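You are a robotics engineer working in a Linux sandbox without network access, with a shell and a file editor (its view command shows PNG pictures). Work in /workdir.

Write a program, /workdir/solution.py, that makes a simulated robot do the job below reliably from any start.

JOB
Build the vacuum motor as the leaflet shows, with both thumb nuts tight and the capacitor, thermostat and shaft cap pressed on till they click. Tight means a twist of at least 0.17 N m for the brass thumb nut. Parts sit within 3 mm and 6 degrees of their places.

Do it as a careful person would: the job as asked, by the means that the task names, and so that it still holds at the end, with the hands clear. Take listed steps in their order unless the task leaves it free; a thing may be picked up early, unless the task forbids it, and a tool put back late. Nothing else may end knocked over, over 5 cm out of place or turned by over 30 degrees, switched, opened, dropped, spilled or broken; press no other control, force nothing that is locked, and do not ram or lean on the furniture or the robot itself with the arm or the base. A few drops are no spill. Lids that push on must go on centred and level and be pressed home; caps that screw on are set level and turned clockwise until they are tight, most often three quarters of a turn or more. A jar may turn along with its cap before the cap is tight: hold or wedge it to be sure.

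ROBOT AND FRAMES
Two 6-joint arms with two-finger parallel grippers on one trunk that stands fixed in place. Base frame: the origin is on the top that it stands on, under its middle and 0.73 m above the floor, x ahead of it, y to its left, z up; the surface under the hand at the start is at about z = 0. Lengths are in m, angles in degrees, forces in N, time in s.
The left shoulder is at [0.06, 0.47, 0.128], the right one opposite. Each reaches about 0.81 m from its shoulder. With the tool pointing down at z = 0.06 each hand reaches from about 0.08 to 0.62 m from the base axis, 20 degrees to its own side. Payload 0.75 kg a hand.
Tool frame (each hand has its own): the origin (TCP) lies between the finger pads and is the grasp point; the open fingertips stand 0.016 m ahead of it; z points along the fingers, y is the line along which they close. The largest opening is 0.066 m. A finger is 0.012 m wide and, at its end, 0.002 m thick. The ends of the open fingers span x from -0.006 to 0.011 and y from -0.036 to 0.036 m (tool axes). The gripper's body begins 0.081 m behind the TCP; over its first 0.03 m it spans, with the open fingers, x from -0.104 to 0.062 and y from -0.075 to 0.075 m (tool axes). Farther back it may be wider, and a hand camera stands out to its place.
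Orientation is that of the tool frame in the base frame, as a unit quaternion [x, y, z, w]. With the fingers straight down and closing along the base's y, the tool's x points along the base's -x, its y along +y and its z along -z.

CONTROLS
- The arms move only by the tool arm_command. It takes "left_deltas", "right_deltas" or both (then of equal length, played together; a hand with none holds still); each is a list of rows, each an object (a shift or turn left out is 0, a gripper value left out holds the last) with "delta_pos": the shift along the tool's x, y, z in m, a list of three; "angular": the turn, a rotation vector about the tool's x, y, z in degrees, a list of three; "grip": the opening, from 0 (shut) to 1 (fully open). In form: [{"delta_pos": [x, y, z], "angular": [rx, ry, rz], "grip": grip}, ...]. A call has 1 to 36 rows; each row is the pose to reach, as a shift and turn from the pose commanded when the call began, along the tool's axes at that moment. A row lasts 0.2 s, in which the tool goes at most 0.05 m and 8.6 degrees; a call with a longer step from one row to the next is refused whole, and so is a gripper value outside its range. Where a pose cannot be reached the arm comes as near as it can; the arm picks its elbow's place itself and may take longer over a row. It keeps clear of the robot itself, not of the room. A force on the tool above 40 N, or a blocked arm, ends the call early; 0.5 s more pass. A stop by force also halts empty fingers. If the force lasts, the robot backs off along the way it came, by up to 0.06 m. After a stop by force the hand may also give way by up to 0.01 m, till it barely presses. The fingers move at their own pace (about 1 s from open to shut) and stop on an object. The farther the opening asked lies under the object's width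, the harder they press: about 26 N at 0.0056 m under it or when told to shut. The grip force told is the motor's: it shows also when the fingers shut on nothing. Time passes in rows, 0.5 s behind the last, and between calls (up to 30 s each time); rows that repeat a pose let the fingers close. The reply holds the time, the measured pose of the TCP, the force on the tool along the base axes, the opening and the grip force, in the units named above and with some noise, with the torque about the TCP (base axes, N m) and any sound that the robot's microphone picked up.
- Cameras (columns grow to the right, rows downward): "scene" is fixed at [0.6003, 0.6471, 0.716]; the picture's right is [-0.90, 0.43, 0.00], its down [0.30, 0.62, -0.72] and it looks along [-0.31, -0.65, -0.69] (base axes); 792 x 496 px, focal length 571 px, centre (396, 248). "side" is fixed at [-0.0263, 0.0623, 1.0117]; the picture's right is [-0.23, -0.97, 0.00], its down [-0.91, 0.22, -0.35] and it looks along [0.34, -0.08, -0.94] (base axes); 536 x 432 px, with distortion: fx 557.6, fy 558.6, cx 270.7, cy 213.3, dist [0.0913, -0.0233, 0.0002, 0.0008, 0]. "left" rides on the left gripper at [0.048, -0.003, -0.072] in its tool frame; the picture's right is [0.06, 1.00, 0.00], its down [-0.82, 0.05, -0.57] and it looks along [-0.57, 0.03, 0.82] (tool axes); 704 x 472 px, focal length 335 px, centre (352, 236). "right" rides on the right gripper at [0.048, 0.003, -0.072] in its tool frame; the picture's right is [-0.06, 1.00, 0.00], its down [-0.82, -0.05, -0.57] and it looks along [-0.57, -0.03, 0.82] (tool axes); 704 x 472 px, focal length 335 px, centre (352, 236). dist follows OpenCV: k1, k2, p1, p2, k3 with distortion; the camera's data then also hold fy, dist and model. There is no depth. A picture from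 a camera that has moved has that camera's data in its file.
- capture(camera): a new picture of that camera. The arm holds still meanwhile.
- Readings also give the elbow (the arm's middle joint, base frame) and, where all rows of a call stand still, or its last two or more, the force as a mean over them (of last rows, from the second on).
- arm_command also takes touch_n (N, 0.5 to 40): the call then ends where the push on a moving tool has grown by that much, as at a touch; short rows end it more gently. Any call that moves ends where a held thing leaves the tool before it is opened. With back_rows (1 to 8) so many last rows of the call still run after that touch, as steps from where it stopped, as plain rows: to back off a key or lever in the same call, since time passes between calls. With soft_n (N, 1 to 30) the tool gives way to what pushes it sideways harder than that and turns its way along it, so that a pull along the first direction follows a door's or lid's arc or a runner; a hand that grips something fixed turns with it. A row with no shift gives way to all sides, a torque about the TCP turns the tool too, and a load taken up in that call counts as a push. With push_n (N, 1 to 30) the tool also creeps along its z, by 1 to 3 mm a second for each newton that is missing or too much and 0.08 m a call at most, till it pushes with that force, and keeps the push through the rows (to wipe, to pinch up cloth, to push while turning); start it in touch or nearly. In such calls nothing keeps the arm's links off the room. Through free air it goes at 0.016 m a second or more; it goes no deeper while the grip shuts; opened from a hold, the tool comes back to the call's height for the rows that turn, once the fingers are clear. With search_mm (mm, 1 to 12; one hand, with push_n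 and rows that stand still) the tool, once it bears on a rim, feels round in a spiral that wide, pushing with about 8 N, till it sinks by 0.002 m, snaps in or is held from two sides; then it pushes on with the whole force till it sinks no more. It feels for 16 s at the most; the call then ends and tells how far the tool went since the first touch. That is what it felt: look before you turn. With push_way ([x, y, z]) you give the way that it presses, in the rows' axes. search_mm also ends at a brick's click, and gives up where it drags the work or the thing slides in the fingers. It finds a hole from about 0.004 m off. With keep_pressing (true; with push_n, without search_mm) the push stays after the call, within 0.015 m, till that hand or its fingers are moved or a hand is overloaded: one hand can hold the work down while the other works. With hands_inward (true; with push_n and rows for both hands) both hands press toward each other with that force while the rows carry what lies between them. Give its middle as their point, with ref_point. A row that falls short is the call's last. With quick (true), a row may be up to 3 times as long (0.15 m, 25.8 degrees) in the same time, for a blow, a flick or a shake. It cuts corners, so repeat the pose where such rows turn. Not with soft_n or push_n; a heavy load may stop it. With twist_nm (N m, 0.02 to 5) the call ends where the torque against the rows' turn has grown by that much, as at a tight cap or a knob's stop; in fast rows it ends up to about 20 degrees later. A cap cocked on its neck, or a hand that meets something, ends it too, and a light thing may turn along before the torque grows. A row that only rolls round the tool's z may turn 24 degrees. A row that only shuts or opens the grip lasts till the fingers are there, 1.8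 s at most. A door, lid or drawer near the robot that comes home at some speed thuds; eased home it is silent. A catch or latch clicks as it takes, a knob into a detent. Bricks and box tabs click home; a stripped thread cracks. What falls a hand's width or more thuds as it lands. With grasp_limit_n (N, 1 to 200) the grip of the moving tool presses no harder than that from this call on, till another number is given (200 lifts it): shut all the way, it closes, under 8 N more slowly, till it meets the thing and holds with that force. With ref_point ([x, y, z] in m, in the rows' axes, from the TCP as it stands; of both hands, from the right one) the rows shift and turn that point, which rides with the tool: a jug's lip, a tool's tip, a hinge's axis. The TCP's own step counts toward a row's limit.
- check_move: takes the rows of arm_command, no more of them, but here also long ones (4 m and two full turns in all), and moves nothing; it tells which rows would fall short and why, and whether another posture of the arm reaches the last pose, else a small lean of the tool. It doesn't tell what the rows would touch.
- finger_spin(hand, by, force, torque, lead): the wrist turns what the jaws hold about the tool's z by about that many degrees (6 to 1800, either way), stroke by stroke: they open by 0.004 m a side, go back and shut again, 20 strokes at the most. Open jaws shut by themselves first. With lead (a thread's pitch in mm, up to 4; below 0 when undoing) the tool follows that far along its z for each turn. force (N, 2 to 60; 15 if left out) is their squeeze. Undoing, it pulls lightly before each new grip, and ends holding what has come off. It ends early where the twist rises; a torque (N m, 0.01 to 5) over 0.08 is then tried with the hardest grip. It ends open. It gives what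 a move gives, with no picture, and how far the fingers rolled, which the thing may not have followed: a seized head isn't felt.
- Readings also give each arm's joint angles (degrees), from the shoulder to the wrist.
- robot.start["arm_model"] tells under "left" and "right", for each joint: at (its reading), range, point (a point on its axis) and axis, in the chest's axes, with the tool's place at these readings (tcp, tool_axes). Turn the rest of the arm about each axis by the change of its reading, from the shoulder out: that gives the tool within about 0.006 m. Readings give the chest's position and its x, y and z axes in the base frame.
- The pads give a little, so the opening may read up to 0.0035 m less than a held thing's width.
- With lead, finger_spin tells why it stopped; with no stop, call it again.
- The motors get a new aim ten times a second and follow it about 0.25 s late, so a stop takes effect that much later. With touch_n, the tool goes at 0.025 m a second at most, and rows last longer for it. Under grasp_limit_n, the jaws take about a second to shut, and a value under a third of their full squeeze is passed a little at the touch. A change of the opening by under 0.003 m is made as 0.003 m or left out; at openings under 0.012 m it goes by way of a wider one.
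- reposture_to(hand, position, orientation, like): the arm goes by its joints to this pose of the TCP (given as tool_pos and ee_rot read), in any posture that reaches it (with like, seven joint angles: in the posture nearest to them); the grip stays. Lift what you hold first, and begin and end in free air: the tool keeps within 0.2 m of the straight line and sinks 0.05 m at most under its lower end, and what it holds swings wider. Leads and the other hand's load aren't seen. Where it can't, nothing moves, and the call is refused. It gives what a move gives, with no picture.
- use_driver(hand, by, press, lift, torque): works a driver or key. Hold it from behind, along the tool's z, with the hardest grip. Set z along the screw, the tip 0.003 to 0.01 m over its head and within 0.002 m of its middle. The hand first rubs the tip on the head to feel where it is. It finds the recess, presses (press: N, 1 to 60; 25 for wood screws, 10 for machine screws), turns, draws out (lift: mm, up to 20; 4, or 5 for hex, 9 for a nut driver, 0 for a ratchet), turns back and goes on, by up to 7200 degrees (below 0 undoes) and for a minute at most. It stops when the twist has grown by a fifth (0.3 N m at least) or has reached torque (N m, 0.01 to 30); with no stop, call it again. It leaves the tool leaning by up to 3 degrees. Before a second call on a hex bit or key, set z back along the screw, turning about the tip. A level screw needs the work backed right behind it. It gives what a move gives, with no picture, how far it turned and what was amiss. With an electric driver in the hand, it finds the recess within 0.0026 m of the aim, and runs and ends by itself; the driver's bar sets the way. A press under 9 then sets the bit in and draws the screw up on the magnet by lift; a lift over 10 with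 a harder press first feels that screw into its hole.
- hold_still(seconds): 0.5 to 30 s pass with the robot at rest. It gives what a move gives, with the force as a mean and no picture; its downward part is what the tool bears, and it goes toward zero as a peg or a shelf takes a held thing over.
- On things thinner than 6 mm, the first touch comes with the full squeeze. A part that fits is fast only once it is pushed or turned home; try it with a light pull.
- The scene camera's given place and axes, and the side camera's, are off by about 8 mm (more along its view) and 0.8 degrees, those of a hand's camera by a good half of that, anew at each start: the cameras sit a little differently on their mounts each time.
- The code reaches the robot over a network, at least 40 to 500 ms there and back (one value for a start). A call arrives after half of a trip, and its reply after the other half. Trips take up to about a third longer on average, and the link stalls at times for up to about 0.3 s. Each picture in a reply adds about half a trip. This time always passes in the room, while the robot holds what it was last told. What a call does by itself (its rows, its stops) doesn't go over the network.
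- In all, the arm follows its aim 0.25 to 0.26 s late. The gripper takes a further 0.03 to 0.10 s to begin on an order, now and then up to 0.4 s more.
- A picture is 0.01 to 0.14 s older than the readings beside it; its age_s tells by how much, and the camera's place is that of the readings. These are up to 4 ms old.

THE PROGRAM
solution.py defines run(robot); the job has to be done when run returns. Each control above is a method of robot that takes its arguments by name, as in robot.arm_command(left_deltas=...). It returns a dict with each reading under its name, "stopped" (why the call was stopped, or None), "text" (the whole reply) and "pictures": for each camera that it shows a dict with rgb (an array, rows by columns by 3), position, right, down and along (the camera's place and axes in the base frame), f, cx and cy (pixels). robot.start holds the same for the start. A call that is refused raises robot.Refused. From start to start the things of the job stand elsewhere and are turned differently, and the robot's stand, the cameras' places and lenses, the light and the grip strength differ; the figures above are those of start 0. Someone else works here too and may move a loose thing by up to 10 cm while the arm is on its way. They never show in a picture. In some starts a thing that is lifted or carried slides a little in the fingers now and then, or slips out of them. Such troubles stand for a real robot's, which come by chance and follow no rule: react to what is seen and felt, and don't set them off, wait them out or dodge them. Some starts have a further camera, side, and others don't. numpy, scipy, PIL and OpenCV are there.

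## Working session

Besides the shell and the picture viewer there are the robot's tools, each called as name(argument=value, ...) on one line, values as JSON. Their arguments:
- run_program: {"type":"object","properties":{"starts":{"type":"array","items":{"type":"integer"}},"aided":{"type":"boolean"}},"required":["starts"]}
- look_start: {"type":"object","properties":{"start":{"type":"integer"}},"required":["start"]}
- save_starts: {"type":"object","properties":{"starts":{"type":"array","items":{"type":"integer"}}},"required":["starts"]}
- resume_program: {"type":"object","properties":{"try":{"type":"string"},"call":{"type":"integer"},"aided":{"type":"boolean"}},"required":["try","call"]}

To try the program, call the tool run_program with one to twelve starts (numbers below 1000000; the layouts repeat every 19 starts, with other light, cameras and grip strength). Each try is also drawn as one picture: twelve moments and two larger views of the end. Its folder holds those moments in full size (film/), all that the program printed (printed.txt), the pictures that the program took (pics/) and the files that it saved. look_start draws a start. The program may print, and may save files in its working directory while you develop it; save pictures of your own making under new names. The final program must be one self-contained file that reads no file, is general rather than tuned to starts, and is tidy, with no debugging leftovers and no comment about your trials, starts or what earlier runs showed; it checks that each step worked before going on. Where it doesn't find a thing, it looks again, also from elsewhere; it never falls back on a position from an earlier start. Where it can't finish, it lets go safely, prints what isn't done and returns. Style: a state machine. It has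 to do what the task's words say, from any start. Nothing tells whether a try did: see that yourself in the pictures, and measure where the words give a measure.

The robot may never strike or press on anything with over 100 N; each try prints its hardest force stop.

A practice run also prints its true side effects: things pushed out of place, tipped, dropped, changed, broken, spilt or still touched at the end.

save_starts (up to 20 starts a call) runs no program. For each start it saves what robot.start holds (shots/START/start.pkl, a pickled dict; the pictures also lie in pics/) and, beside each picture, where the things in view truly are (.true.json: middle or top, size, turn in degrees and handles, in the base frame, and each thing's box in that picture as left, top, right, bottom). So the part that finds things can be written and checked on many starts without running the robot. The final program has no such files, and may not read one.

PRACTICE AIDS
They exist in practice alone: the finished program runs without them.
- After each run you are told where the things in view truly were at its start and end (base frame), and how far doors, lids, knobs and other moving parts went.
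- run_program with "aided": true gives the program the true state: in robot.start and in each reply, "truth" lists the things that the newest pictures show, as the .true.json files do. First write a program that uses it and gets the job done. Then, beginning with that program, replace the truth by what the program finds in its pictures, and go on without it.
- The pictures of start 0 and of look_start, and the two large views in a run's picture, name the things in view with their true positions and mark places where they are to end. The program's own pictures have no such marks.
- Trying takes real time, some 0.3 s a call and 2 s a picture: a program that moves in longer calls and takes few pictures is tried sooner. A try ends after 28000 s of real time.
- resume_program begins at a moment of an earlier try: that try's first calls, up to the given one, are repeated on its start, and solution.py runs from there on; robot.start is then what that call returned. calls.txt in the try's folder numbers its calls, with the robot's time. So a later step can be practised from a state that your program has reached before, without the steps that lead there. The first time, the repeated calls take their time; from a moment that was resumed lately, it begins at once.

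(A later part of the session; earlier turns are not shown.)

```bash
cd /workdir && cat src/80_track* src/75_steps* src/70_plan*
```

```text
# ---------------------------------------------------------------- following a held part

def sight_noise(frame, slender=False):
    """How far a good fit may be off: little across the line of sight, more along it, most for slender things."""
    shifts = np.array([0.6, 0.6, 50 if slender else 6]) * np.linalg.norm(frame[:3, 3])
    return variance(shifts, 2 if slender else 0.3, swing(Z, frame[:3, 3]))


class Carry:
    """A part in the fingers, and where its goal lies as the arm that holds it reckons.

    The unknowns are four poses: the part's in the hand, that of the goal on a perfect motor,
    that of the other hand's camera, and the play of the member that the part meets at the goal.
    """

    def __init__(self, scene, move):
        self.scene, self.arm, self.kind, self.grasp = scene, move.arm, move.source.kind, move.grasp
        self.held, self.spot, self.eye, self.play = inverse(move.grasp.frame), scene.housing, np.eye(4), np.eye(4)
        self.place, self.members, self.mates = np.eye(4), [], []
        self.doubt = np.zeros((24, 24))
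        self.loosen(2.0, 4.0)

    @property
    def part(self):
        return self.arm.tool @ self.held

    @property
    def goal(self):
        return self.spot @ self.play

    @property
    def offset(self):
        """The part's pose as seen from its goal."""
        return inverse(self.goal) @ self.part

    @property
    def holds(self):
        return self.arm.width > 0.4 * self.grasp.width

    def loosen(self, slide, swivel):
        """Allows for the part having slid and swivelled between the pads."""
        pinch = TIP - 0.004 * Z - self.held[:3, 3]
        self.doubt[:6, :6] += variance(np.array([1, 0.15, 1]) * slide, np.array([0.3, 1, 0.3]) * swivel, pivot=pinch)

    def drift(self, millimetres):
        """Allows for the housing having been pushed, and for the arm not having moved quite as it read."""
        self.doubt[6:12, 6:12] += variance(millimetres, 0.3 * millimetres)

    def aim_at(self, place, mates):
        """Takes a place on the housing as the goal."""
        self.spot, self.place, self.play, self.mates = self.spot @ inverse(self.place) @ place, place, np.eye(4), mates
        self.members = [(shape, inverse(place) @ seat) for shape, seat in self.scene.built]
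        self.doubt[6:], self.doubt[:, 6:] = 0, 0
        self.doubt[6:12, 6:12] = variance(3, 1)
        if ARMATURE in mates:
            self.doubt[18:, 18:] = variance(0.4, (0.8, 0.8, 0.01), pivot=(0.05 - place[2, 3]) * Z)
        elif mates:
            self.doubt[18:, 18:] = variance(0.5, (0.2, 0.2, 0.7), pivot=inverse(place)[:3, 3] * [1, 1, 0])

    def measure(self, picture, body, least=0.4, **options):
        """Fits the "part", the "motor" or the "mate" in a picture and learns from that; returns the fit if it is good."""
        tool, own = self.arm.tool, picture.arm is self.arm

        def predict(change, body=body):
            held, spot, eye, play = (nudge(*pair) for pair in zip((self.held, self.spot, self.eye, self.play), change.reshape(4, 6)))
            return inverse(tool @ self.arm.mount if own else eye) @ {"part": tool @ held, "motor": spot, "mate": spot @ play}[body]

        pieces = [("part", self.kind.shape, np.eye(4))] + [
            ("mate" if shape in self.mates else "motor", shape, seat) for shape, seat in self.members]
        frames = {name: predict(np.zeros(24), name) for name in ("part", "motor", "mate")}
        members = [(shape, seat) for name, shape, seat in pieces if name == body]
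        screens = [(shape, frames[name] @ seat) for name, shape, seat in pieces if name != body]
        screens += [] if own else hand_at(frames["part"] @ inverse(self.held), self.grasp.width)
        noise = functools.partial(sight_noise, slender=body == "mate")
        found, change, doubt = fit_and_learn(picture, members, predict, self.doubt, noise, screens=screens, **options)
        if found.score < least or found.shown < 0.15:
            return None
        self.held, self.spot, self.eye, self.play = (
            nudge(*pair) for pair in zip((self.held, self.spot, self.eye, self.play), change.reshape(4, 6)))
        self.doubt = doubt
        return found

    def check(self, picture):
        """Finds the part in its own hand's picture, whether it has stayed put in the fingers or slid."""
        slid = copy.copy(self)
        slid.doubt = self.doubt.copy()
        slid.loosen(3, 6)
        self.loosen(0.3, 1)
        near, far = self.measure(picture, "part", least=0.33, tries=9), slid.measure(picture, "part", slide=30, tries=24)
        if not self.holds or not (near or far):
            raise Trouble("the part is not in the fingers")
        if far and far.score > (near.score + 0.05 if near else 0):
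            vars(self).update(vars(slid))

    def watch(self, picture):
        """Learns from a picture of either hand; returns whether it showed the motor."""
        if picture.arm is not self.arm:
            self.eye = self.spot @ inverse(self.scene.housing @ self.place) @ picture.camera
            self.doubt[12:18], self.doubt[:, 12:18] = 0, 0
            self.doubt[12:18, 12:18] = variance(4, 1)
        motor = self.measure(picture, "motor", tries=9)
        if motor and self.mates:
            self.measure(picture, "mate", tries=9)
        if motor and picture.arm is not self.arm:
            self.measure(picture, "part", tries=9)
        return motor is not None

    def tool_for(self, frame, grasp=None):
        """The tool pose that brings the part to a pose; a round part leaves the hand turned as it is, or as a grasp has it."""
        if not self.kind.period:
            part = self.part if grasp is None else frame @ grasp @ self.held
            frame = pose(swing(part[:3, 2], frame[:3, 2]) @ part[:3, :3], frame[:3, 3])
        return frame @ inverse(self.held)

    def tool_at(self, height, aside=(0, 0)):
        """The tool pose that holds the part upright at a height above the goal."""
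        return self.tool_for(self.spot @ pose(about(Z, heading(self.play[:3, 0])), self.play[:3, 3] + [*aside, height]))

    def coaxial(self):
        """The tool pose with the fingertips at the goal and the wrist's axis upright, or as nearly so as the arm reaches."""
        wrist = self.arm.wrist_at(self.arm.tool)
        axes = swing(wrist[:3, 2], -self.spot[:3, 2]) @ wrist[:3, :3]
        return self.arm.within_reach(pose(axes, self.goal[:3, 3] - axes[:, 2] * TIP[2]) @ inverse(wrist) @ self.arm.tool)

    def sweep(self, opening):
        """The ends of the nearest range of angles through which the wrist can roll clear of the motor."""
        joints, rolls = self.arm.joints, np.arange(-162, 163, 3)
        motor = np.vstack([apply(self.spot @ seat, shape.cloud) for shape, seat in self.members])
        free = [hand_distances(motor, self.arm.tool_at(np.r_[joints[:5], roll]), opening).min() > 0.002 for roll in rolls]
        ranges = [rolls[run] for run, in ndimage.find_objects(ndimage.label(free)[0])]
        nearest = min(ranges, key=lambda each: abs(each - joints[5]).min(), default=joints[5:])
        return nearest[0] - 2, nearest[-1] + 2

    def sink(self, height, aside, slack):
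        """Lowers the part to a height above the goal, with a little more push if it lags; returns whether it got there."""
        self.arm.glide(self.tool_at(height, aside), pace=0.004, free=False)
        if 0 < self.offset[2, 3] - height - slack < 0.0025:
            self.arm.shove(0.003)
        return self.offset[2, 3] < height + slack

    def way_up(self, step):
        """How far the part has to rise to be free of the motor."""
        return max(step.gates[0][0] + HOVER + step.place[2, 3] - self.place[2, 3] - self.offset[2, 3], 0) if self.members else 0


def lookout(scene, arm, target, blockers, obstacles, unlike=()):
    """Tool poses from which the arm's camera has a free view of some points, the best first.

    blockers are (shape, pose) bodies that may hide them; unlike are lines of sight that are known already.
    The higher the points are, the more room the picture leaves for what is under them.
    """
    middle, options = target.mean(0), []
    dip = 12 + 85 * middle[2]
    for distance, slant, aside in itertools.product((0.17, 0.2, 0.24, 0.29), (34, 48, 62), range(-60, 61, 20)):
        towards = heading(middle - arm.shoulder) + aside
        tool = viewpoint(arm, middle, distance, tool_axes(slant - dip, towards), about(Y, -dip)[:, 2])
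        joints = arm.joints_for(tool)
        if arm.spare(joints) > 2 and min(scene.clearance(tool, OPENING, obstacles)) > 0.02:
            to_camera, line = inverse(tool @ arm.mount), about(Z, towards)[:, 0]
            covered = hidden(apply(to_camera, target), [(shape, to_camera @ frame) for shape, frame in blockers]).mean()
            likeness = max([(unit(line[:2]) @ unit(known[:2])) ** 2 for known in unlike], default=0)
            options.append((2 * covered + likeness + 5 * distance + abs(aside) / 150 + abs(slant - 53) / 60, tool))
    return [tool for _, tool in sorted(options, key=lambda option: option[0])]


# ---------------------------------------------------------------- the leaflet

HOVER = 0.018
THREAD_START = 0.006
ELBOWROOM = 0.006
SNUG_TWIST, LEAST_TWIST, FULL_TWIST = 0.09, 0.28, 0.32
FREE_TURNING, MOST_TURNING = 1500, 3600


class Step:
    """A part goes to a place on the housing.

    On its way down something has to enter at each gate: a height above the place, and the members that it meets there.
    """

    def __init__(self, name, place, gates, yaw=0, ending="rest", leans=(-50, 50), drop=0):
        self.kind, self.ending, self.leans = KINDS[name], ending, leans
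        self.place = pose(about(Z, yaw), np.array(place) * MM)
        self.gates, self.drop = [(height * MM, mates) for height, mates in gates], drop * MM

    def site(self, scene, thing):
        frame = scene.housing @ shift(z=self.drop) @ self.place
        return Site(scene, self.kind, frame, round_about(scene.obstacles([thing]), frame[:3, 3]),
                    self.gates[0][0] + HOVER, 0.007, 0.0005, self.leans, 110 if self.ending == "screw" else 168)


STEPS = [
    Step("thermostat", (27, -41.8, DECK), [(5.5, [])], ending="click", leans=(-30, 30)),
    Step("capacitor", (-26, -40.9, DECK), [(5.7, [])], ending="click", leans=(-30, 30)),
    Step("bearing", (0, 0, DECK), [(4.6, [])], drop=2),
    *[Step("steel spacer", (s * STUD, 0, DECK), [(114, [rod])]) for s, rod in zip(SIDES, RODS)],
    Step("field coil", (0, 0, 69), [(82, RODS)]),
    Step("armature", (0, 0, 32), [(73, [COIL]), (24, [])], leans=(-56, 56)),
    Step("brush plate", (0, 0, 98.2), [(77, [ARMATURE]), (60, RODS), (22.5, [])]),
    *[Step("brush", (0, s * PIN, 120.4), [(11.5, [PLATE])], yaw=90 - 90 * s) for s in SIDES],
    *[Step("nylon spacer", (s * STUD, 0, 120.4), [(37.6, [rod])]) for s, rod in zip(SIDES, RODS)],
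    Step("end bracket", (0, 0, 139.4), [(52.6, [ARMATURE]), (18.6, RODS)]),
    *[Step("thumb nut", (s * STUD, 0, 145.2), [(12.8, [rod])], ending="screw", leans=(0, 10)) for s, rod in zip(SIDES, RODS)],
    Step("bearing", (0, 0, 145.2), [(46.8, [ARMATURE]), (4.7, [BRACKET])], drop=2),
    Step("fan", (0, 0, 158), [(34, [ARMATURE])]),
    Step("shaft cap", (0, 0, 182), [(10, [ARMATURE])], ending="click", leans=(-30, 30))]


# ---------------------------------------------------------------- choosing arm, grasp and resting places

class Grasp:
    """A way to hold a part: frame is the tool's pose in the part's frame, bite how far the tips pass the pinch."""

    def __init__(self, grip, lean, bite):
        y, z, across, width = grip
        axes = tool_axes(lean, across - 90)
        self.frame = pose(axes, np.array([0, y, z]) * MM - axes @ (TIP - bite * MM * Z))
        self.grip, self.width, self.lean = grip, width * MM, lean
        self.cost = (5 - bite) / 6


@functools.lru_cache(maxsize=None)
def grasps_of(kind):
    leans = [lean for lean in range(-180, 180, 5) if lean % 10 == 0 or abs(lean) in (5, 45, 135)]
    grasps = [Grasp(grip, lean, bite) for grip in kind.grips for lean in leans for bite in (5, 3, 1)]
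    return [grasp for grasp in grasps if hand_distances(kind.shape.cloud, grasp.frame, grasp.width + 0.003).min() > 0]


def round_about(obstacles, place):
    """The obstacles that matter to a hand at a place; the farther ones are thinned out."""
    away = np.linalg.norm(obstacles[:, :2] - place[:2], axis=1)
    close = (away < 0.07) & (obstacles[:, 2] > place[2] - 0.025)
    return np.vstack([obstacles[close], thinned(obstacles[~close & (away < 0.26)], 0.008)])


class Site:
    """A place at which a part is taken or left: the hand must be free there and up to rise above it.

    A choice is the index of an arm and a grasp. Its cost is a hopeful guess until it has been settled.
    """

    def __init__(self, scene, kind, frame, obstacles, rise=0.045, slack=0.014, least=0.002, leans=(-58, 58), roll=168):
        self.scene, self.kind, self.frame, self.obstacles = scene, kind, frame, obstacles
        self.rise, self.slack, self.least = rise, slack, least
        self.choices, self.frames, self.stances = list(itertools.product(scene.arms, grasps_of(kind))), frame @ kind.twins(), {}
        tools = self.frames @ np.array([grasp.frame for grasp in grasps_of(kind)])[:, None]
        self.strains = np.vstack([self.strains_of(arm, tools, leans, roll) for arm in scene.arms])
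        self.costs = self.strains.min(1) + 0.4

    def opening(self, grasp):
        return min(grasp.width + self.slack, OPENING)

    def strains_of(self, arm, tools, leans, roll):
        """For each grasp and each of the part's like poses, how awkward it is for the arm; infinite if out of reach."""
        lean, askew = np.degrees(np.arctan2(-tools[..., 2, 0], -tools[..., 2, 2])), abs(tools[..., 2, 1])
        usable = (lean > leans[0] - 2) & (lean < leans[1] + 2) & (askew < 0.55)
        joints = arm.joints_for(np.array([tools[usable], shift(z=self.rise) @ tools[usable]]), 1)
        spare, (twist, _, rolled) = arm.spare(joints).min(0), abs(joints[0, :, 3:].T)
        strains = 2 * askew + abs(lean - leans[1] / 5) / (10 + 1.2 * leans[1]) + np.where(usable, 0, np.inf)
        strains[usable] += np.where((spare > 2) & (rolled < roll), 4 / np.maximum(spare, 1) + twist / 120 + rolled / 500, np.inf)
        return strains.astype(np.float32)

    def settle(self, choice):
        """Finds the best of the part's like poses for a choice, and its true cost; returns whether that was news."""
        if choice in self.stances:
            return False
        (arm, grasp), strains = self.choices[choice], self.strains[choice]
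        self.costs[choice], self.stances[choice] = np.inf, None
        for twin in np.argsort(strains):
            if strains[twin] + 0.4 < self.costs[choice]:
                tool = self.frames[twin] @ grasp.frame
                cost, over = strains[twin] + self.crowding(tool, grasp), shift(z=self.rise) @ tool
                if cost < self.costs[choice]:
                    cost += 2 * (self.scene.way_out(arm, over, self.opening(grasp), self.obstacles) is None)
                if cost < self.costs[choice]:
                    self.costs[choice], self.stances[choice] = cost, self.frames[twin]
        return True

    def crowding(self, tool, grasp):
        fingers = body = 1.0
        for height in np.linspace(0, self.rise, 2 + int(self.rise / 0.04)):
            fingers, body = np.minimum((fingers, body), self.scene.clearance(shift(z=height) @ tool, self.opening(grasp), self.obstacles))
            if fingers < self.least - 0.0015 or body < 0.003:
                return math.inf
        return 0.002 / (fingers - self.least + 0.002) + 0.003 / body + (0.006 / body) ** 3


class Move:
    """One arm takes a part at one site and leaves it at another."""

    def __init__(self, source, choice, target):
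        self.source, self.choice, self.target = source, choice, target
        self.arm, self.grasp = source.choices[choice]
        self.start, self.end = source.stances.get(choice), target.stances.get(choice)
        self.cost = self.grasp.cost + source.costs[choice] + target.costs[choice]


def hopeful_chain(source, stops, goal, dislikes):
    """The cheapest moves from the source to the goal, by the costs as they are known so far."""
    sites = [goal] + stops
    costs, onward = np.array([site.costs for site in sites]), np.r_[0, np.full(len(stops), np.inf)]
    for _ in range(4):
        in_hand = dislikes + (costs + onward[:, None]).min(0)
        onward[1:] = (costs[1:] + in_hand).min(1)
    chain, site = [], source
    while site is not goal and (site.costs + in_hand).min() < np.inf:
        choice = (site.costs + in_hand).argmin()
        chain.append(Move(site, choice, sites[(costs[:, choice] + onward).argmin()]))
        site = chain[-1].target
    return chain


def best_chain(source, stops, goal, toll):
    """Settles the costs along the hopeful chain until it holds. Each move costs a toll, and more if its like has failed."""
    failures = [sum(used is arm and abs(failed.lean - grasp.lean) < 12 for used, failed in source.scene.failed) for arm, grasp in source.choices]
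    dislikes = np.float32([toll + grasp.cost for _, grasp in source.choices]) + np.float32(failures)
    while True:
        chain = hopeful_chain(source, stops, goal, dislikes)
        ends = [(site, move.choice) for move in chain for site in (move.source, move.target)]
        if not any(site.settle(choice) for site, choice in ends[-1:] + ends):
            return chain


def free_spots(scene, thing, obstacles, count=5):
    """Places on the bench with the most room for the part and for the hand, not near each other."""
    grid = np.mgrid[0.10:0.46:0.012, -0.36:0.36:0.012].reshape(2, -1).T
    room, elbowroom = (cKDTree(points[:, :2]).query(grid)[0] for points in (obstacles, obstacles[obstacles[:, 2] > 0.1]))
    edge = abs(np.minimum(grid - scene.mat[0], scene.mat[1] - grid).min(1))
    reach = np.min([np.linalg.norm(grid - arm.shoulder[:2], axis=1) for arm in scene.arms], 0)
    size = min(thing.kind.shape.radius, 0.05)
    worth = np.minimum(room - size, 0.055) - 0.06 * abs(grid[:, 1]) + 0.2 * np.minimum(reach - 0.3, 0) + np.minimum(elbowroom - 0.1, 0) / 2
    worth[(edge < size + 0.012) | (room < size + 0.012)] = -np.inf
    spots = []
    while len(spots) < count and worth.max() > -np.inf:
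        spots.append(grid[worth.argmax()])
        worth[np.linalg.norm(grid - spots[-1], axis=1) < 0.09] = -np.inf
    return spots


def rests(scene, kind, spot, obstacles):
    """The sites at which a part can be put down at a spot, upright or on its side."""
    shape, obstacles = kind.shape, round_about(obstacles, np.r_[spot, 0])
    plan = cKDTree(obstacles[:, :2])
    for rotation in itertools.chain(*kind.postures(30)):
        cloud = (shape.cloud - shape.centre) @ rotation.T
        cloud += [*spot, scene.ground(spot) - cloud[:, 2].min()]
        level = np.ptp(scene.ground(cloud[cloud[:, 2] < cloud[:, 2].min() + 0.014], 0.006)) == 0
        if rotation[2, 2] > -0.01 and level and plan.query(cloud[::4, :2])[0].min() > 0.01:
            yield Site(scene, kind, pose(rotation, cloud[0] - rotation @ shape.cloud[0]), obstacles)


def next_move(scene, thing, goal, toll):
    """The move that takes a part to its goal or, if no grasp suits both ends, to a better resting place."""
    obstacles = scene.obstacles([thing])
    sunk = 0 if thing.slant else scene.ground(thing.centre) - apply(thing.frame, thing.kind.shape.cloud)[:, 2].min()
    source = Site(scene, thing.kind, shift(z=np.clip(sunk, -0.004, 0.012)) @ thing.frame, round_about(obstacles, thing.frame[:3, 3]))
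    chain = best_chain(source, [], goal, toll)
    if not chain or chain[0].cost > goal.costs.min() + 3 + toll:
        stops = [site for spot in free_spots(scene, thing, obstacles) for site in rests(scene, thing.kind, spot, obstacles)]
        chain = best_chain(source, stops, goal, toll)
    return chain[0] if chain else None
```

```bash
cd /workdir && cat src/60_scene* src/30_parts* src/35_kinds*
```

```text
# ---------------------------------------------------------------- what is known of the bench

MAT_TOP = 0.012
SIGHT = unit(np.array([-0.24, 0, 1]))
SIGHT_IN_PICTURE = np.array([0, -0.2, 1])


def thinned(points, spacing):
    return points[np.unique(np.round(points / spacing).astype(np.int64) @ [1, 1 << 12, 1 << 24], return_index=True)[1]]


class Scene:
    """The things, the growing motor and the arms' errors, which are estimated with the housing's place."""

    def __init__(self, arms):
        self.arms = arms
        self.things, self.failed = [], []
        self.built = [(shape, np.eye(4)) for shape in [HOUSING] + RODS]
        self.housing = None
        self.mat = np.array([[0.15, -0.45], [0.50, 0.45]])
        self.place = np.zeros(3)
        self.doubt = np.diag(np.r_[Arm.ERROR_SPREAD, Arm.ERROR_SPREAD, 30, 30, 10] ** 2)
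        self.fixtures = [post(0, 0, 0.025, 0, 0.45), post(0, 0, 0.055, 0, 0.025)] + [
            post(*arm.shoulder[:2], radius, low, high) for arm in arms
            for radius, low, high in ((0.115, 0, 0.024), (0.075, 0.024, 0.17))]
        self.keep_out = [post(*arm.shoulder[:2], 0.105, 0.024, 0.19) for arm in arms] + [post(0, 0, 0.06, 0.024, 0.45)]

    @staticmethod
    def housing_at(place):
        return pose(about(Z, place[2]), (place[0] * MM, place[1] * MM, MAT_TOP))

    def other(self, arm):
        return self.arms[arm is self.arms[0]]

    def put_housing(self, frame, doubt=(30, 30, 10)):
        self.housing = frame
        self.place = np.r_[frame[:2, 3] / MM, heading(frame[:3, 0])]
        self.doubt[-3:], self.doubt[:, -3:] = 0, 0
        self.doubt[-3:, -3:] = np.diag(np.square(doubt))

    def find_housing(self, picture, stir=0.0, least=0.5, learn=True, **options):
        """Fits the motor in a picture, given how many millimetres it may have moved, and learns from the fit."""
        arm, size = picture.arm, len(Arm.ERROR_SPREAD)
        first = self.arms.index(arm) * size
        state = np.r_[self.arms[0].errors, self.arms[1].errors, self.place]

        def predict(change):
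            values = state + change
            return inverse(arm.tool_at(picture.joints, values[first:first + size]) @ arm.mount) @ self.housing_at(values[-3:])

        doubt = self.doubt + np.diag(np.r_[np.zeros(2 * size), stir, stir, stir] ** 2)
        found, change, doubt = fit_and_learn(picture, self.built, predict, doubt, lambda _: variance(0.4, 0.2), **options)
        if found.score < least or found.shown < 0.2:
            return None
        if learn:
            self.arms[0].errors, self.arms[1].errors, self.place = np.split(state + change, [size, 2 * size])
            self.doubt, self.housing = doubt, self.housing_at(self.place)
        return found

    def find_motor(self, pictures):
        """Finds the motor again in pictures of the bench."""
        centre = apply(self.housing, DECK * MM * Z)
        ranked = sorted(pictures, key=lambda picture: angle_between(apply(inverse(picture.camera), centre), SIGHT_IN_PICTURE))
        if not any([self.find_housing(picture, stir=4 * (rank == 0) + 1, slide=20, tries=18) for rank, picture in enumerate(ranked[:3])]):
            deck = find_deck(pictures, self)
            ranked = sorted(pictures, key=lambda picture: angle_between(apply(inverse(picture.camera), deck), SIGHT_IN_PICTURE))
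            before = self.housing
            self.put_housing(sight_housing(ranked[0], self, deck))
            if not self.calibrate(ranked[:4]):
                self.put_housing(before)

    def shows(self, picture, shape, seat):
        """Whether a picture shows a part at its seat on the motor."""
        screens = [(shape, inverse(picture.camera) @ self.housing @ seat)]
        motor = (self.find_housing(picture, stir=2, least=0.42, tries=9, screens=screens)
                 or self.find_housing(picture, stir=8, slide=45, tries=36))
        if motor is None:
            return False
        expected, screens = motor.frame @ seat, [(member, motor.frame @ place) for member, place in self.built]
        found = fit(picture, [(shape, np.eye(4))], expected, certainty(1.2, 1.5), screens, tries=9)
        return found.score > 0.5 and found.shown > 0.4 and np.linalg.norm(gap(expected @ shift(*shape.centre), found.frame @ shift(*shape.centre))[:3]) < 0.003

    def calibrate(self, pictures):
        """Learns from the clearest pictures first; returns in how many the housing was found."""
        fits = [(self.find_housing(picture, slide=60, tries=45, learn=False), picture) for picture in pictures]
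        ranked = sorted((pair for pair in fits if pair[0]), key=lambda pair: -pair[0].score)
        return sum(bool(self.find_housing(picture, slide=60, tries=45, least=0.58)) for _, picture in ranked)

    def ground(self, points, margin=0.0):
        """The height of the table or the mat under the points."""
        flat = np.asarray(points)[..., :2]
        return MAT_TOP * ((flat > self.mat[0] - margin) & (flat < self.mat[1] + margin)).all(-1)

    def sunk(self, points):
        """How deep the deepest of the points lies in the mat."""
        return np.c_[points[:, :2] - self.mat[0], self.mat[1] - points[:, :2], MAT_TOP - points[:, 2]].min(1).max()

    def bodies(self):
        return [(shape, self.housing @ place) for shape, place in self.built]

    def obstacles(self, ignore=()):
        clouds = [apply(thing.frame, thing.kind.shape.cloud) for thing in self.things if thing not in ignore]
        motor = [apply(self.housing @ place, shape.cloud) for shape, place in self.built if self.housing is not None]
        return thinned(np.vstack(clouds + motor + self.fixtures + self.keep_out), 0.003)

    def headroom(self, points):
        """How far points stay above the bench and short of the leaflet that leans behind the mat."""
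        leaflet = (self.mat[1, 0] + 0.015 - points[..., 0]) * 0.88 + points[..., 2] * 0.47
        return np.minimum(points[..., 2] - self.ground(points, 0.003), leaflet).min(-1)

    def clearance(self, tool, opening, obstacles, load=None):
        """The least distances from the room of the fingers, and of the gripper's body and a (shape, pose) load."""
        fingers, body = hand_distances(obstacles, tool, opening)
        finger_corners, body_corners = hand_corners(opening)
        fingers = min(fingers, self.headroom(apply(tool, finger_corners)) + 0.002)
        body = min(body, self.headroom(apply(tool, body_corners)))
        if load:
            shape, frame = load[0], tool @ load[1]
            outside = abs((obstacles - frame[:3, 3]) @ frame[:3, :3] - shape.centre) - (shape.box[1] - shape.centre)
            body = min(body, outside.T.max(0).min(), self.headroom(apply(frame, shape.cloud)))
        return fingers, body

    def way_out(self, arm, tool, opening, obstacles, load=None):
        """Joint readings along a straight way from a tight place into free air, or None."""
        tight = min(self.clearance(tool, opening, obstacles, load))
        if tight > 0.02:
            return []
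        for way in [Z, -tool[:3, 2]] + [unit(up * Z + about(Z, side)[:, 0]) for up in (1, 0.2) for side in range(0, 360, 45)]:
            tools = np.array([shift(*way * length) @ tool for length in np.arange(0.012, 0.2, 0.012)])
            spare = arm.spare(arm.backward(tools))
            for count, each in enumerate(tools):
                room = min(self.clearance(each, opening, obstacles, load))
                if spare[count] < 0 or room < max(tight - 0.0015, min(0.7 * tight, 0.01)):
                    break
                if room > 0.024:
                    return [arm.joints_for(passed) for passed in tools[:count + 1]]
        return None

    def route(self, arm, goal, opening, load=None):
        """Legs of joint readings that lead to a tool pose clear of everything, or None."""
        obstacles = np.vstack([self.obstacles(), self.other(arm).cloud()])
        out, into = (self.way_out(arm, tool, opening, obstacles, load) or [] for tool in (arm.tool, goal))
        into = into[::-1] + [arm.joints_for(goal)]
        start, end = ([arm.joints] + out)[-1], into[0]
        nooks = [(tool[:3, 3], min(self.clearance(tool, opening, obstacles, load))) for tool in map(arm.tool_at, (start, end))]
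        if nooks[1][1] < 0.002:
            return None

        def clear(joints):
            tool = arm.tool_at(joints)
            needed = min(room - 0.002 + 0.08 * np.linalg.norm(tool[:3, 3] - place) for place, room in nooks)
            return min(self.clearance(tool, opening, obstacles, load)) > min(needed, 0.017)

        def free(a, b):
            count = math.ceil(abs(b - a).max() / 1.5) + 1
            return all(clear(a + share * (b - a)) for share in sorted(np.arange(1, count + 1) / count, key=lambda share: abs(share - 0.5)))

        def raised(joints, height):
            tool = arm.tool_at(joints)
            inward = unit((arm.shoulder - tool[:3, 3]) * [1, 1, 0])
            for back in (0, 0.02, 0.04, 0.07, 0.1) if height else ():
                higher = arm.joints_for(shift(*(inward * back + Z * height)) @ tool)
                if arm.spare(higher) > -2 and abs(higher - joints).max() < 60:
                    return [higher]
            return []

        hubs = [np.r_[joints[0], -22, 100, 0, 85, joints[5]] for joints in (start, end)]
        plain = ([start] + raised(start, up) + middle + raised(end, down) + [end]
                 for up, down in sorted(itertools.product((0, 0.05, 0.11, 0.2), repeat=2), key=sum) for middle in ([], hubs))
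        path = next((path for path in plain if all(map(free, path, path[1:]))), None) or groped(start, end, hubs, free)
        return path and [leg for leg in (out, path[1:], into[1:]) if leg]


def groped(start, end, hubs, free):
    """A path through joint space, or None: trees of free steps grow from both ends until they meet."""
    chance, trees, weights = np.random.default_rng(0), ([[start]], [[end]]), np.array([1, 1, 1, 0.5, 0.5, 0.3])

    def nearest(tree, joints):
        return tree[np.linalg.norm((np.array([branch[-1] for branch in tree]) - joints) * weights, axis=1).argmin()]

    for attempt in range(3000):
        side = attempt % 2
        middle = (start, end)[side] + chance.random() * (hubs[chance.integers(2)] - (start, end)[side])
        aim = np.clip(middle + chance.normal(size=6) * 12 / weights, Arm.LOWEST + 3, Arm.HIGHEST - 3)
        branch = nearest(trees[side], aim)
        joints = branch[-1] + (aim - branch[-1]) * min(1, chance.choice((3, 12)) / np.linalg.norm((aim - branch[-1]) * weights))
        if free(branch[-1], joints):
            trees[side].append(branch + [joints])
            other = nearest(trees[1 - side], joints)
            if free(joints, other[-1]):
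                steps, path = (branch + [joints] + other[::-1])[::1 - 2 * side], [start]
                while len(steps) > 1:
                    steps = steps[next((k for k in range(len(steps) - 1, 1, -1) if free(steps[0], steps[k])), 1):]
                    path.append(steps[0])
                return path
    return None


def viewpoint(arm, target, distance, axes, sight=SIGHT):
    """The tool pose that shows the target along a line of sight; the usual one passes just beyond the fingertips."""
    return pose(axes, target - axes @ (distance * sight + arm.mount[:3, 3]))
# ---------------------------------------------------------------- the parts, measured in millimetres

STUD, PIN, DECK = 38, 42.5, 44
STUD_HOLES = [(-STUD, 0, 3.4), (STUD, 0, 3.4)]


def frame_of_blocks(x, y, width, depth, wall, low, high, paint):
    left, right, near, far = x - width / 2, x + width / 2, y - depth / 2, y + depth / 2
    return [block(xs, ys, low, high, paint) for xs, ys in (
        ((left, right), (near, near + wall)), ((left, right), (far - wall, far)),
        ((left, left + wall), (near, far)), ((right - wall, right), (near, far)))]


def windings(low, high):
    pieces = []
    for middle in (90, 270):
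        angles = np.radians(middle + np.linspace(-55, 55, 5))
        for a, b in zip(angles, angles[1:]):
            corners = [(r * math.cos(t), r * math.sin(t)) for r, t in ((20.8, a), (27.8, a), (27.8, b), (20.8, b))]
            pieces.append(Solid(low, high, "copper", outline=corners))
    return pieces


def span(sign, a, b):
    return sorted((sign * a, sign * b))


SIDES = (-1, 1)
HOUSING = Shape(
    disc(127.7, 37.6, DECK, "grey", "steel", bore=9.6), disc(132.2, 10, 37.6, "steel"),
    disc(35.7, DECK, DECK + 4.6, "grey", bore=26.7),
    disc(22.7, DECK, DECK + 5.5, "black", bore=16.5, at=(27, -41.8)),
    *frame_of_blocks(-26, -40.9, 26.3, 19.4, 2.7, DECK, DECK + 5.7, "black"), step=2)
DRUM, SOCKETS = Shape(*HOUSING.solids[:3], step=2), Shape(*HOUSING.solids[3:])
RODS = [Shape(disc(5.1, DECK, 143.6, "steel", at=(s * STUD, 0)), disc(6, 143.6, 158, "steel", at=(s * STUD, 0))) for s in SIDES]
THERMOSTAT = Shape(disc(15.6, 0, 17, "black"), disc(15.6, 17, 22, "steel"), step=1)
CAPACITOR = Shape(block((-10, 10), (-6.25, 6.25), 0, 24, "yellow"), step=1)
BEARING = Shape(disc(26, 0, 11.8, "steel", bore=21), disc(21, 0.1, 11.7, "red", bore=15),
                disc(15, 0, 11.8, "steel", bore=9.6), step=1)
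SPACER = Shape(disc(16, 0, 32, "steel", bore=6.5), step=1)
COIL = Shape(plate([(46, 11), (24.7, 27.7)], 7, 29, "iron", holes=STUD_HOLES + [(0, 0, 19.5)]),
             *windings(0, 7), *windings(29, 36))
ARMATURE = Shape(
    disc(9, 0, 21.5, "steel"), disc(13, 21.5, 27.5, "steel"), disc(13.5, 27.5, 30.5, "copper", top=27),
    disc(27, 30.5, 40, "copper", top=31), disc(35.6, 40, 67, "iron"), disc(32.5, 67, 80.6, "copper", top=26),
    disc(22.3, 80.6, 105.7, "copper"), disc(9, 105.7, 160, "steel"))
PLATE = Shape(
    plate([(47, 9), (14, 24.1)], 17, 22, "brown", holes=STUD_HOLES + [(0, 0, 12.75)]),
    *[block((-12.1, 12.1), span(s, 20, 52), 17, 22, "brown") for s in SIDES],
    *[block(span(t, 8.5, 11.7), span(s, 16.2, 46), 22, 26.2, "brown") for s in SIDES for t in SIDES],
    *[disc(3.8, 22, 33, "brass", at=(0, s * PIN)) for s in SIDES],
    *[disc(16, 0, 17, "brown", at=(s * STUD, 0), bore=6.8) for s in SIDES])
BRUSH = Shape(disc(16, 0, 17.8, "black", bore=5.5), block((-8, 8), (-24.5, -6), 0, 18, "brass"),
              block((-3.2, 3.2), (-29, -24.5), 3, 14, "black"), step=1)
NYLON = Shape(disc(16, 0, 18.6, "white", bore=6.4), step=1)
BRACKET = Shape(
    plate([(49, 10.1), (15, 26.7)], 0, 5.7, "grey", holes=STUD_HOLES + [(0, 0, 7.6)]),
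    disc(35.8, 5.7, 10.4, "grey", bore=26.5), *[block((-12, 12), span(s, 21.9, 26.7), 5.7, 13.6, "grey") for s in SIDES])
NUT = Shape(disc(22, 10, 22, "brass", bore=5.8), disc(14.4, 0, 10, "brass", bore=5.8), step=1)
BLADE = np.array([(9.4, -1), (24.5, -1), (24.5, 1), (9.4, 1)])
FAN = Shape(disc(50, 0, 2.5, "white", bore=9.7), disc(19.2, 2.5, 24, "white", bore=9.7),
            *[Solid(2.5, 13.5, "white", outline=BLADE @ about(Z, angle)[:2, :2]) for angle in range(0, 360, 45)])
CAP = Shape(disc(17.2, 0, 10, "red", bore=9.6), disc(17.2, 10, 12.3, "red"), disc(17.2, 12.3, 14.6, "red", top=13.5), step=1)
STAND = Shape(disc(44, 0, 27, "wood", bore=10.2))


class Kind:
    """A sort of part.

    It looks the same after a turn by period about its z (0: by any angle) and, if it flips, upside down.
    It can rest with any of ups pointing up. keys are the paints that give it away.
    Each grip is the y and z of a place to pinch, the heading along which the fingers close, and the width there.
    Its weight in newtons is given where the arm sags under it.
    """

    def __init__(self, name, count, shape, keys, ups, grips, period=0, flips=False, weight=0):
        self.name, self.count, self.shape, self.keys = name, count, shape, keys
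        self.ups, self.grips, self.period, self.flips, self.weight = ups, grips, period, flips, weight
        self.over = shift(*shape.centre) @ pose(about(Y, 180)) @ shift(*-shape.centre)

    def postures(self, step):
        """For each way in which it can rest on a level top, rotations that cover its headings."""
        for up in self.ups:
            full = (self.period or step) if abs(up[2]) > 0.99 else 180 if self.flips and self.period < 360 else 360
            yield [about(Z, yaw) @ swing(up, Z) for yaw in np.arange(0, full, step)]

    @functools.lru_cache(maxsize=None)
    def twins(self, step=10):
        """The poses, in its own frame, in which it looks as it did."""
        turns = [pose(about(Z, angle)) for angle in np.arange(0, 360, self.period or step)]
        return np.array(turns + [twin @ self.over for twin in turns if self.flips])

    def nearest_twin(self, frame, other):
        """Of the poses that look like the frame, the one that is turned least from the other."""
        twins = frame @ self.twins()
        twin = twins[np.argmax((twins[:, :3, :3] * other[:3, :3]).sum((1, 2)))]
        return twin if self.period else pose(swing(other[:3, 2], twin[:3, 2]) @ other[:3, :3], twin[:3, 3])

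    def difference(self, a, b):
        """By how many degrees two of its poses differ visibly."""
        return math.degrees(np.linalg.norm(gap(self.nearest_twin(a, b), b)[3:]))


class Thing:
    """A loose part; slant tells by how many degrees it is propped up on the mat's edge, mark how sure its top is."""

    def __init__(self, kind, frame, slant=0, mark=0.0):
        self.kind, self.frame, self.slant, self.mark = kind, frame, slant, mark

    @property
    def centre(self):
        return apply(self.frame, self.kind.shape.centre)

    @property
    def marked(self):
        """Whether its top is known, which for the capacitor takes a look at its print."""
        return self.kind.shape is not CAPACITOR or self.mark > 0.04


KINDS = {kind.name: kind for kind in (
    Kind("thermostat", 1, THERMOSTAT, ("black", "steel"), (Z, -Z, X), [(0, 18, 90, 15.6)]),
    Kind("capacitor", 1, CAPACITOR, ("yellow",), (Z, X, Y), [(0, 19, 90, 12.5), (0, 19, 0, 20)], 180),
    Kind("bearing", 2, BEARING, ("red", "steel"), (Z, X), [(0, 10.5, 90, 26)], 0, True),
    Kind("steel spacer", 2, SPACER, ("steel",), (Z, X), [(0, 23, 90, 16)], 0, True),
    Kind("field coil", 1, COIL, ("copper",), (Z, Y), [(0, 22, 90, 55.4)], 180, True, 2.5),
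    Kind("armature", 1, ARMATURE, ("copper",), (X,), [(0, 91, 90, 22.3), (0, 55, 90, 35.6)], weight=2.5),
    Kind("brush plate", 1, PLATE, ("brown",), (Z, -Z), [(33, 23, 0, 24.2), (33, 23, 180, 24.2)], 180),
    Kind("brush", 2, BRUSH, ("brass",), (Z, X), [(-9, 13, 0, 16), (-9, 13, 180, 16)], 360, True),
    Kind("nylon spacer", 2, NYLON, ("white",), (Z, X), [(0, 12, 90, 16)], 0, True),
    Kind("end bracket", 1, BRACKET, ("grey",), (Z, -Z), [(0, 9, 90, 53.4)], 180),
    Kind("thumb nut", 2, NUT, ("brass",), (Z, -Z, X), [(0, 17, 90, 22)]),
    Kind("fan", 1, FAN, ("white",), (Z, -Z), [(0, 20.5, 90, 19.2)], 45),
    Kind("shaft cap", 1, CAP, ("red",), (Z, -Z, X), [(0, 10, 90, 17.2)]),
    Kind("stand", 1, STAND, ("wood",), (Z,), []))}
```

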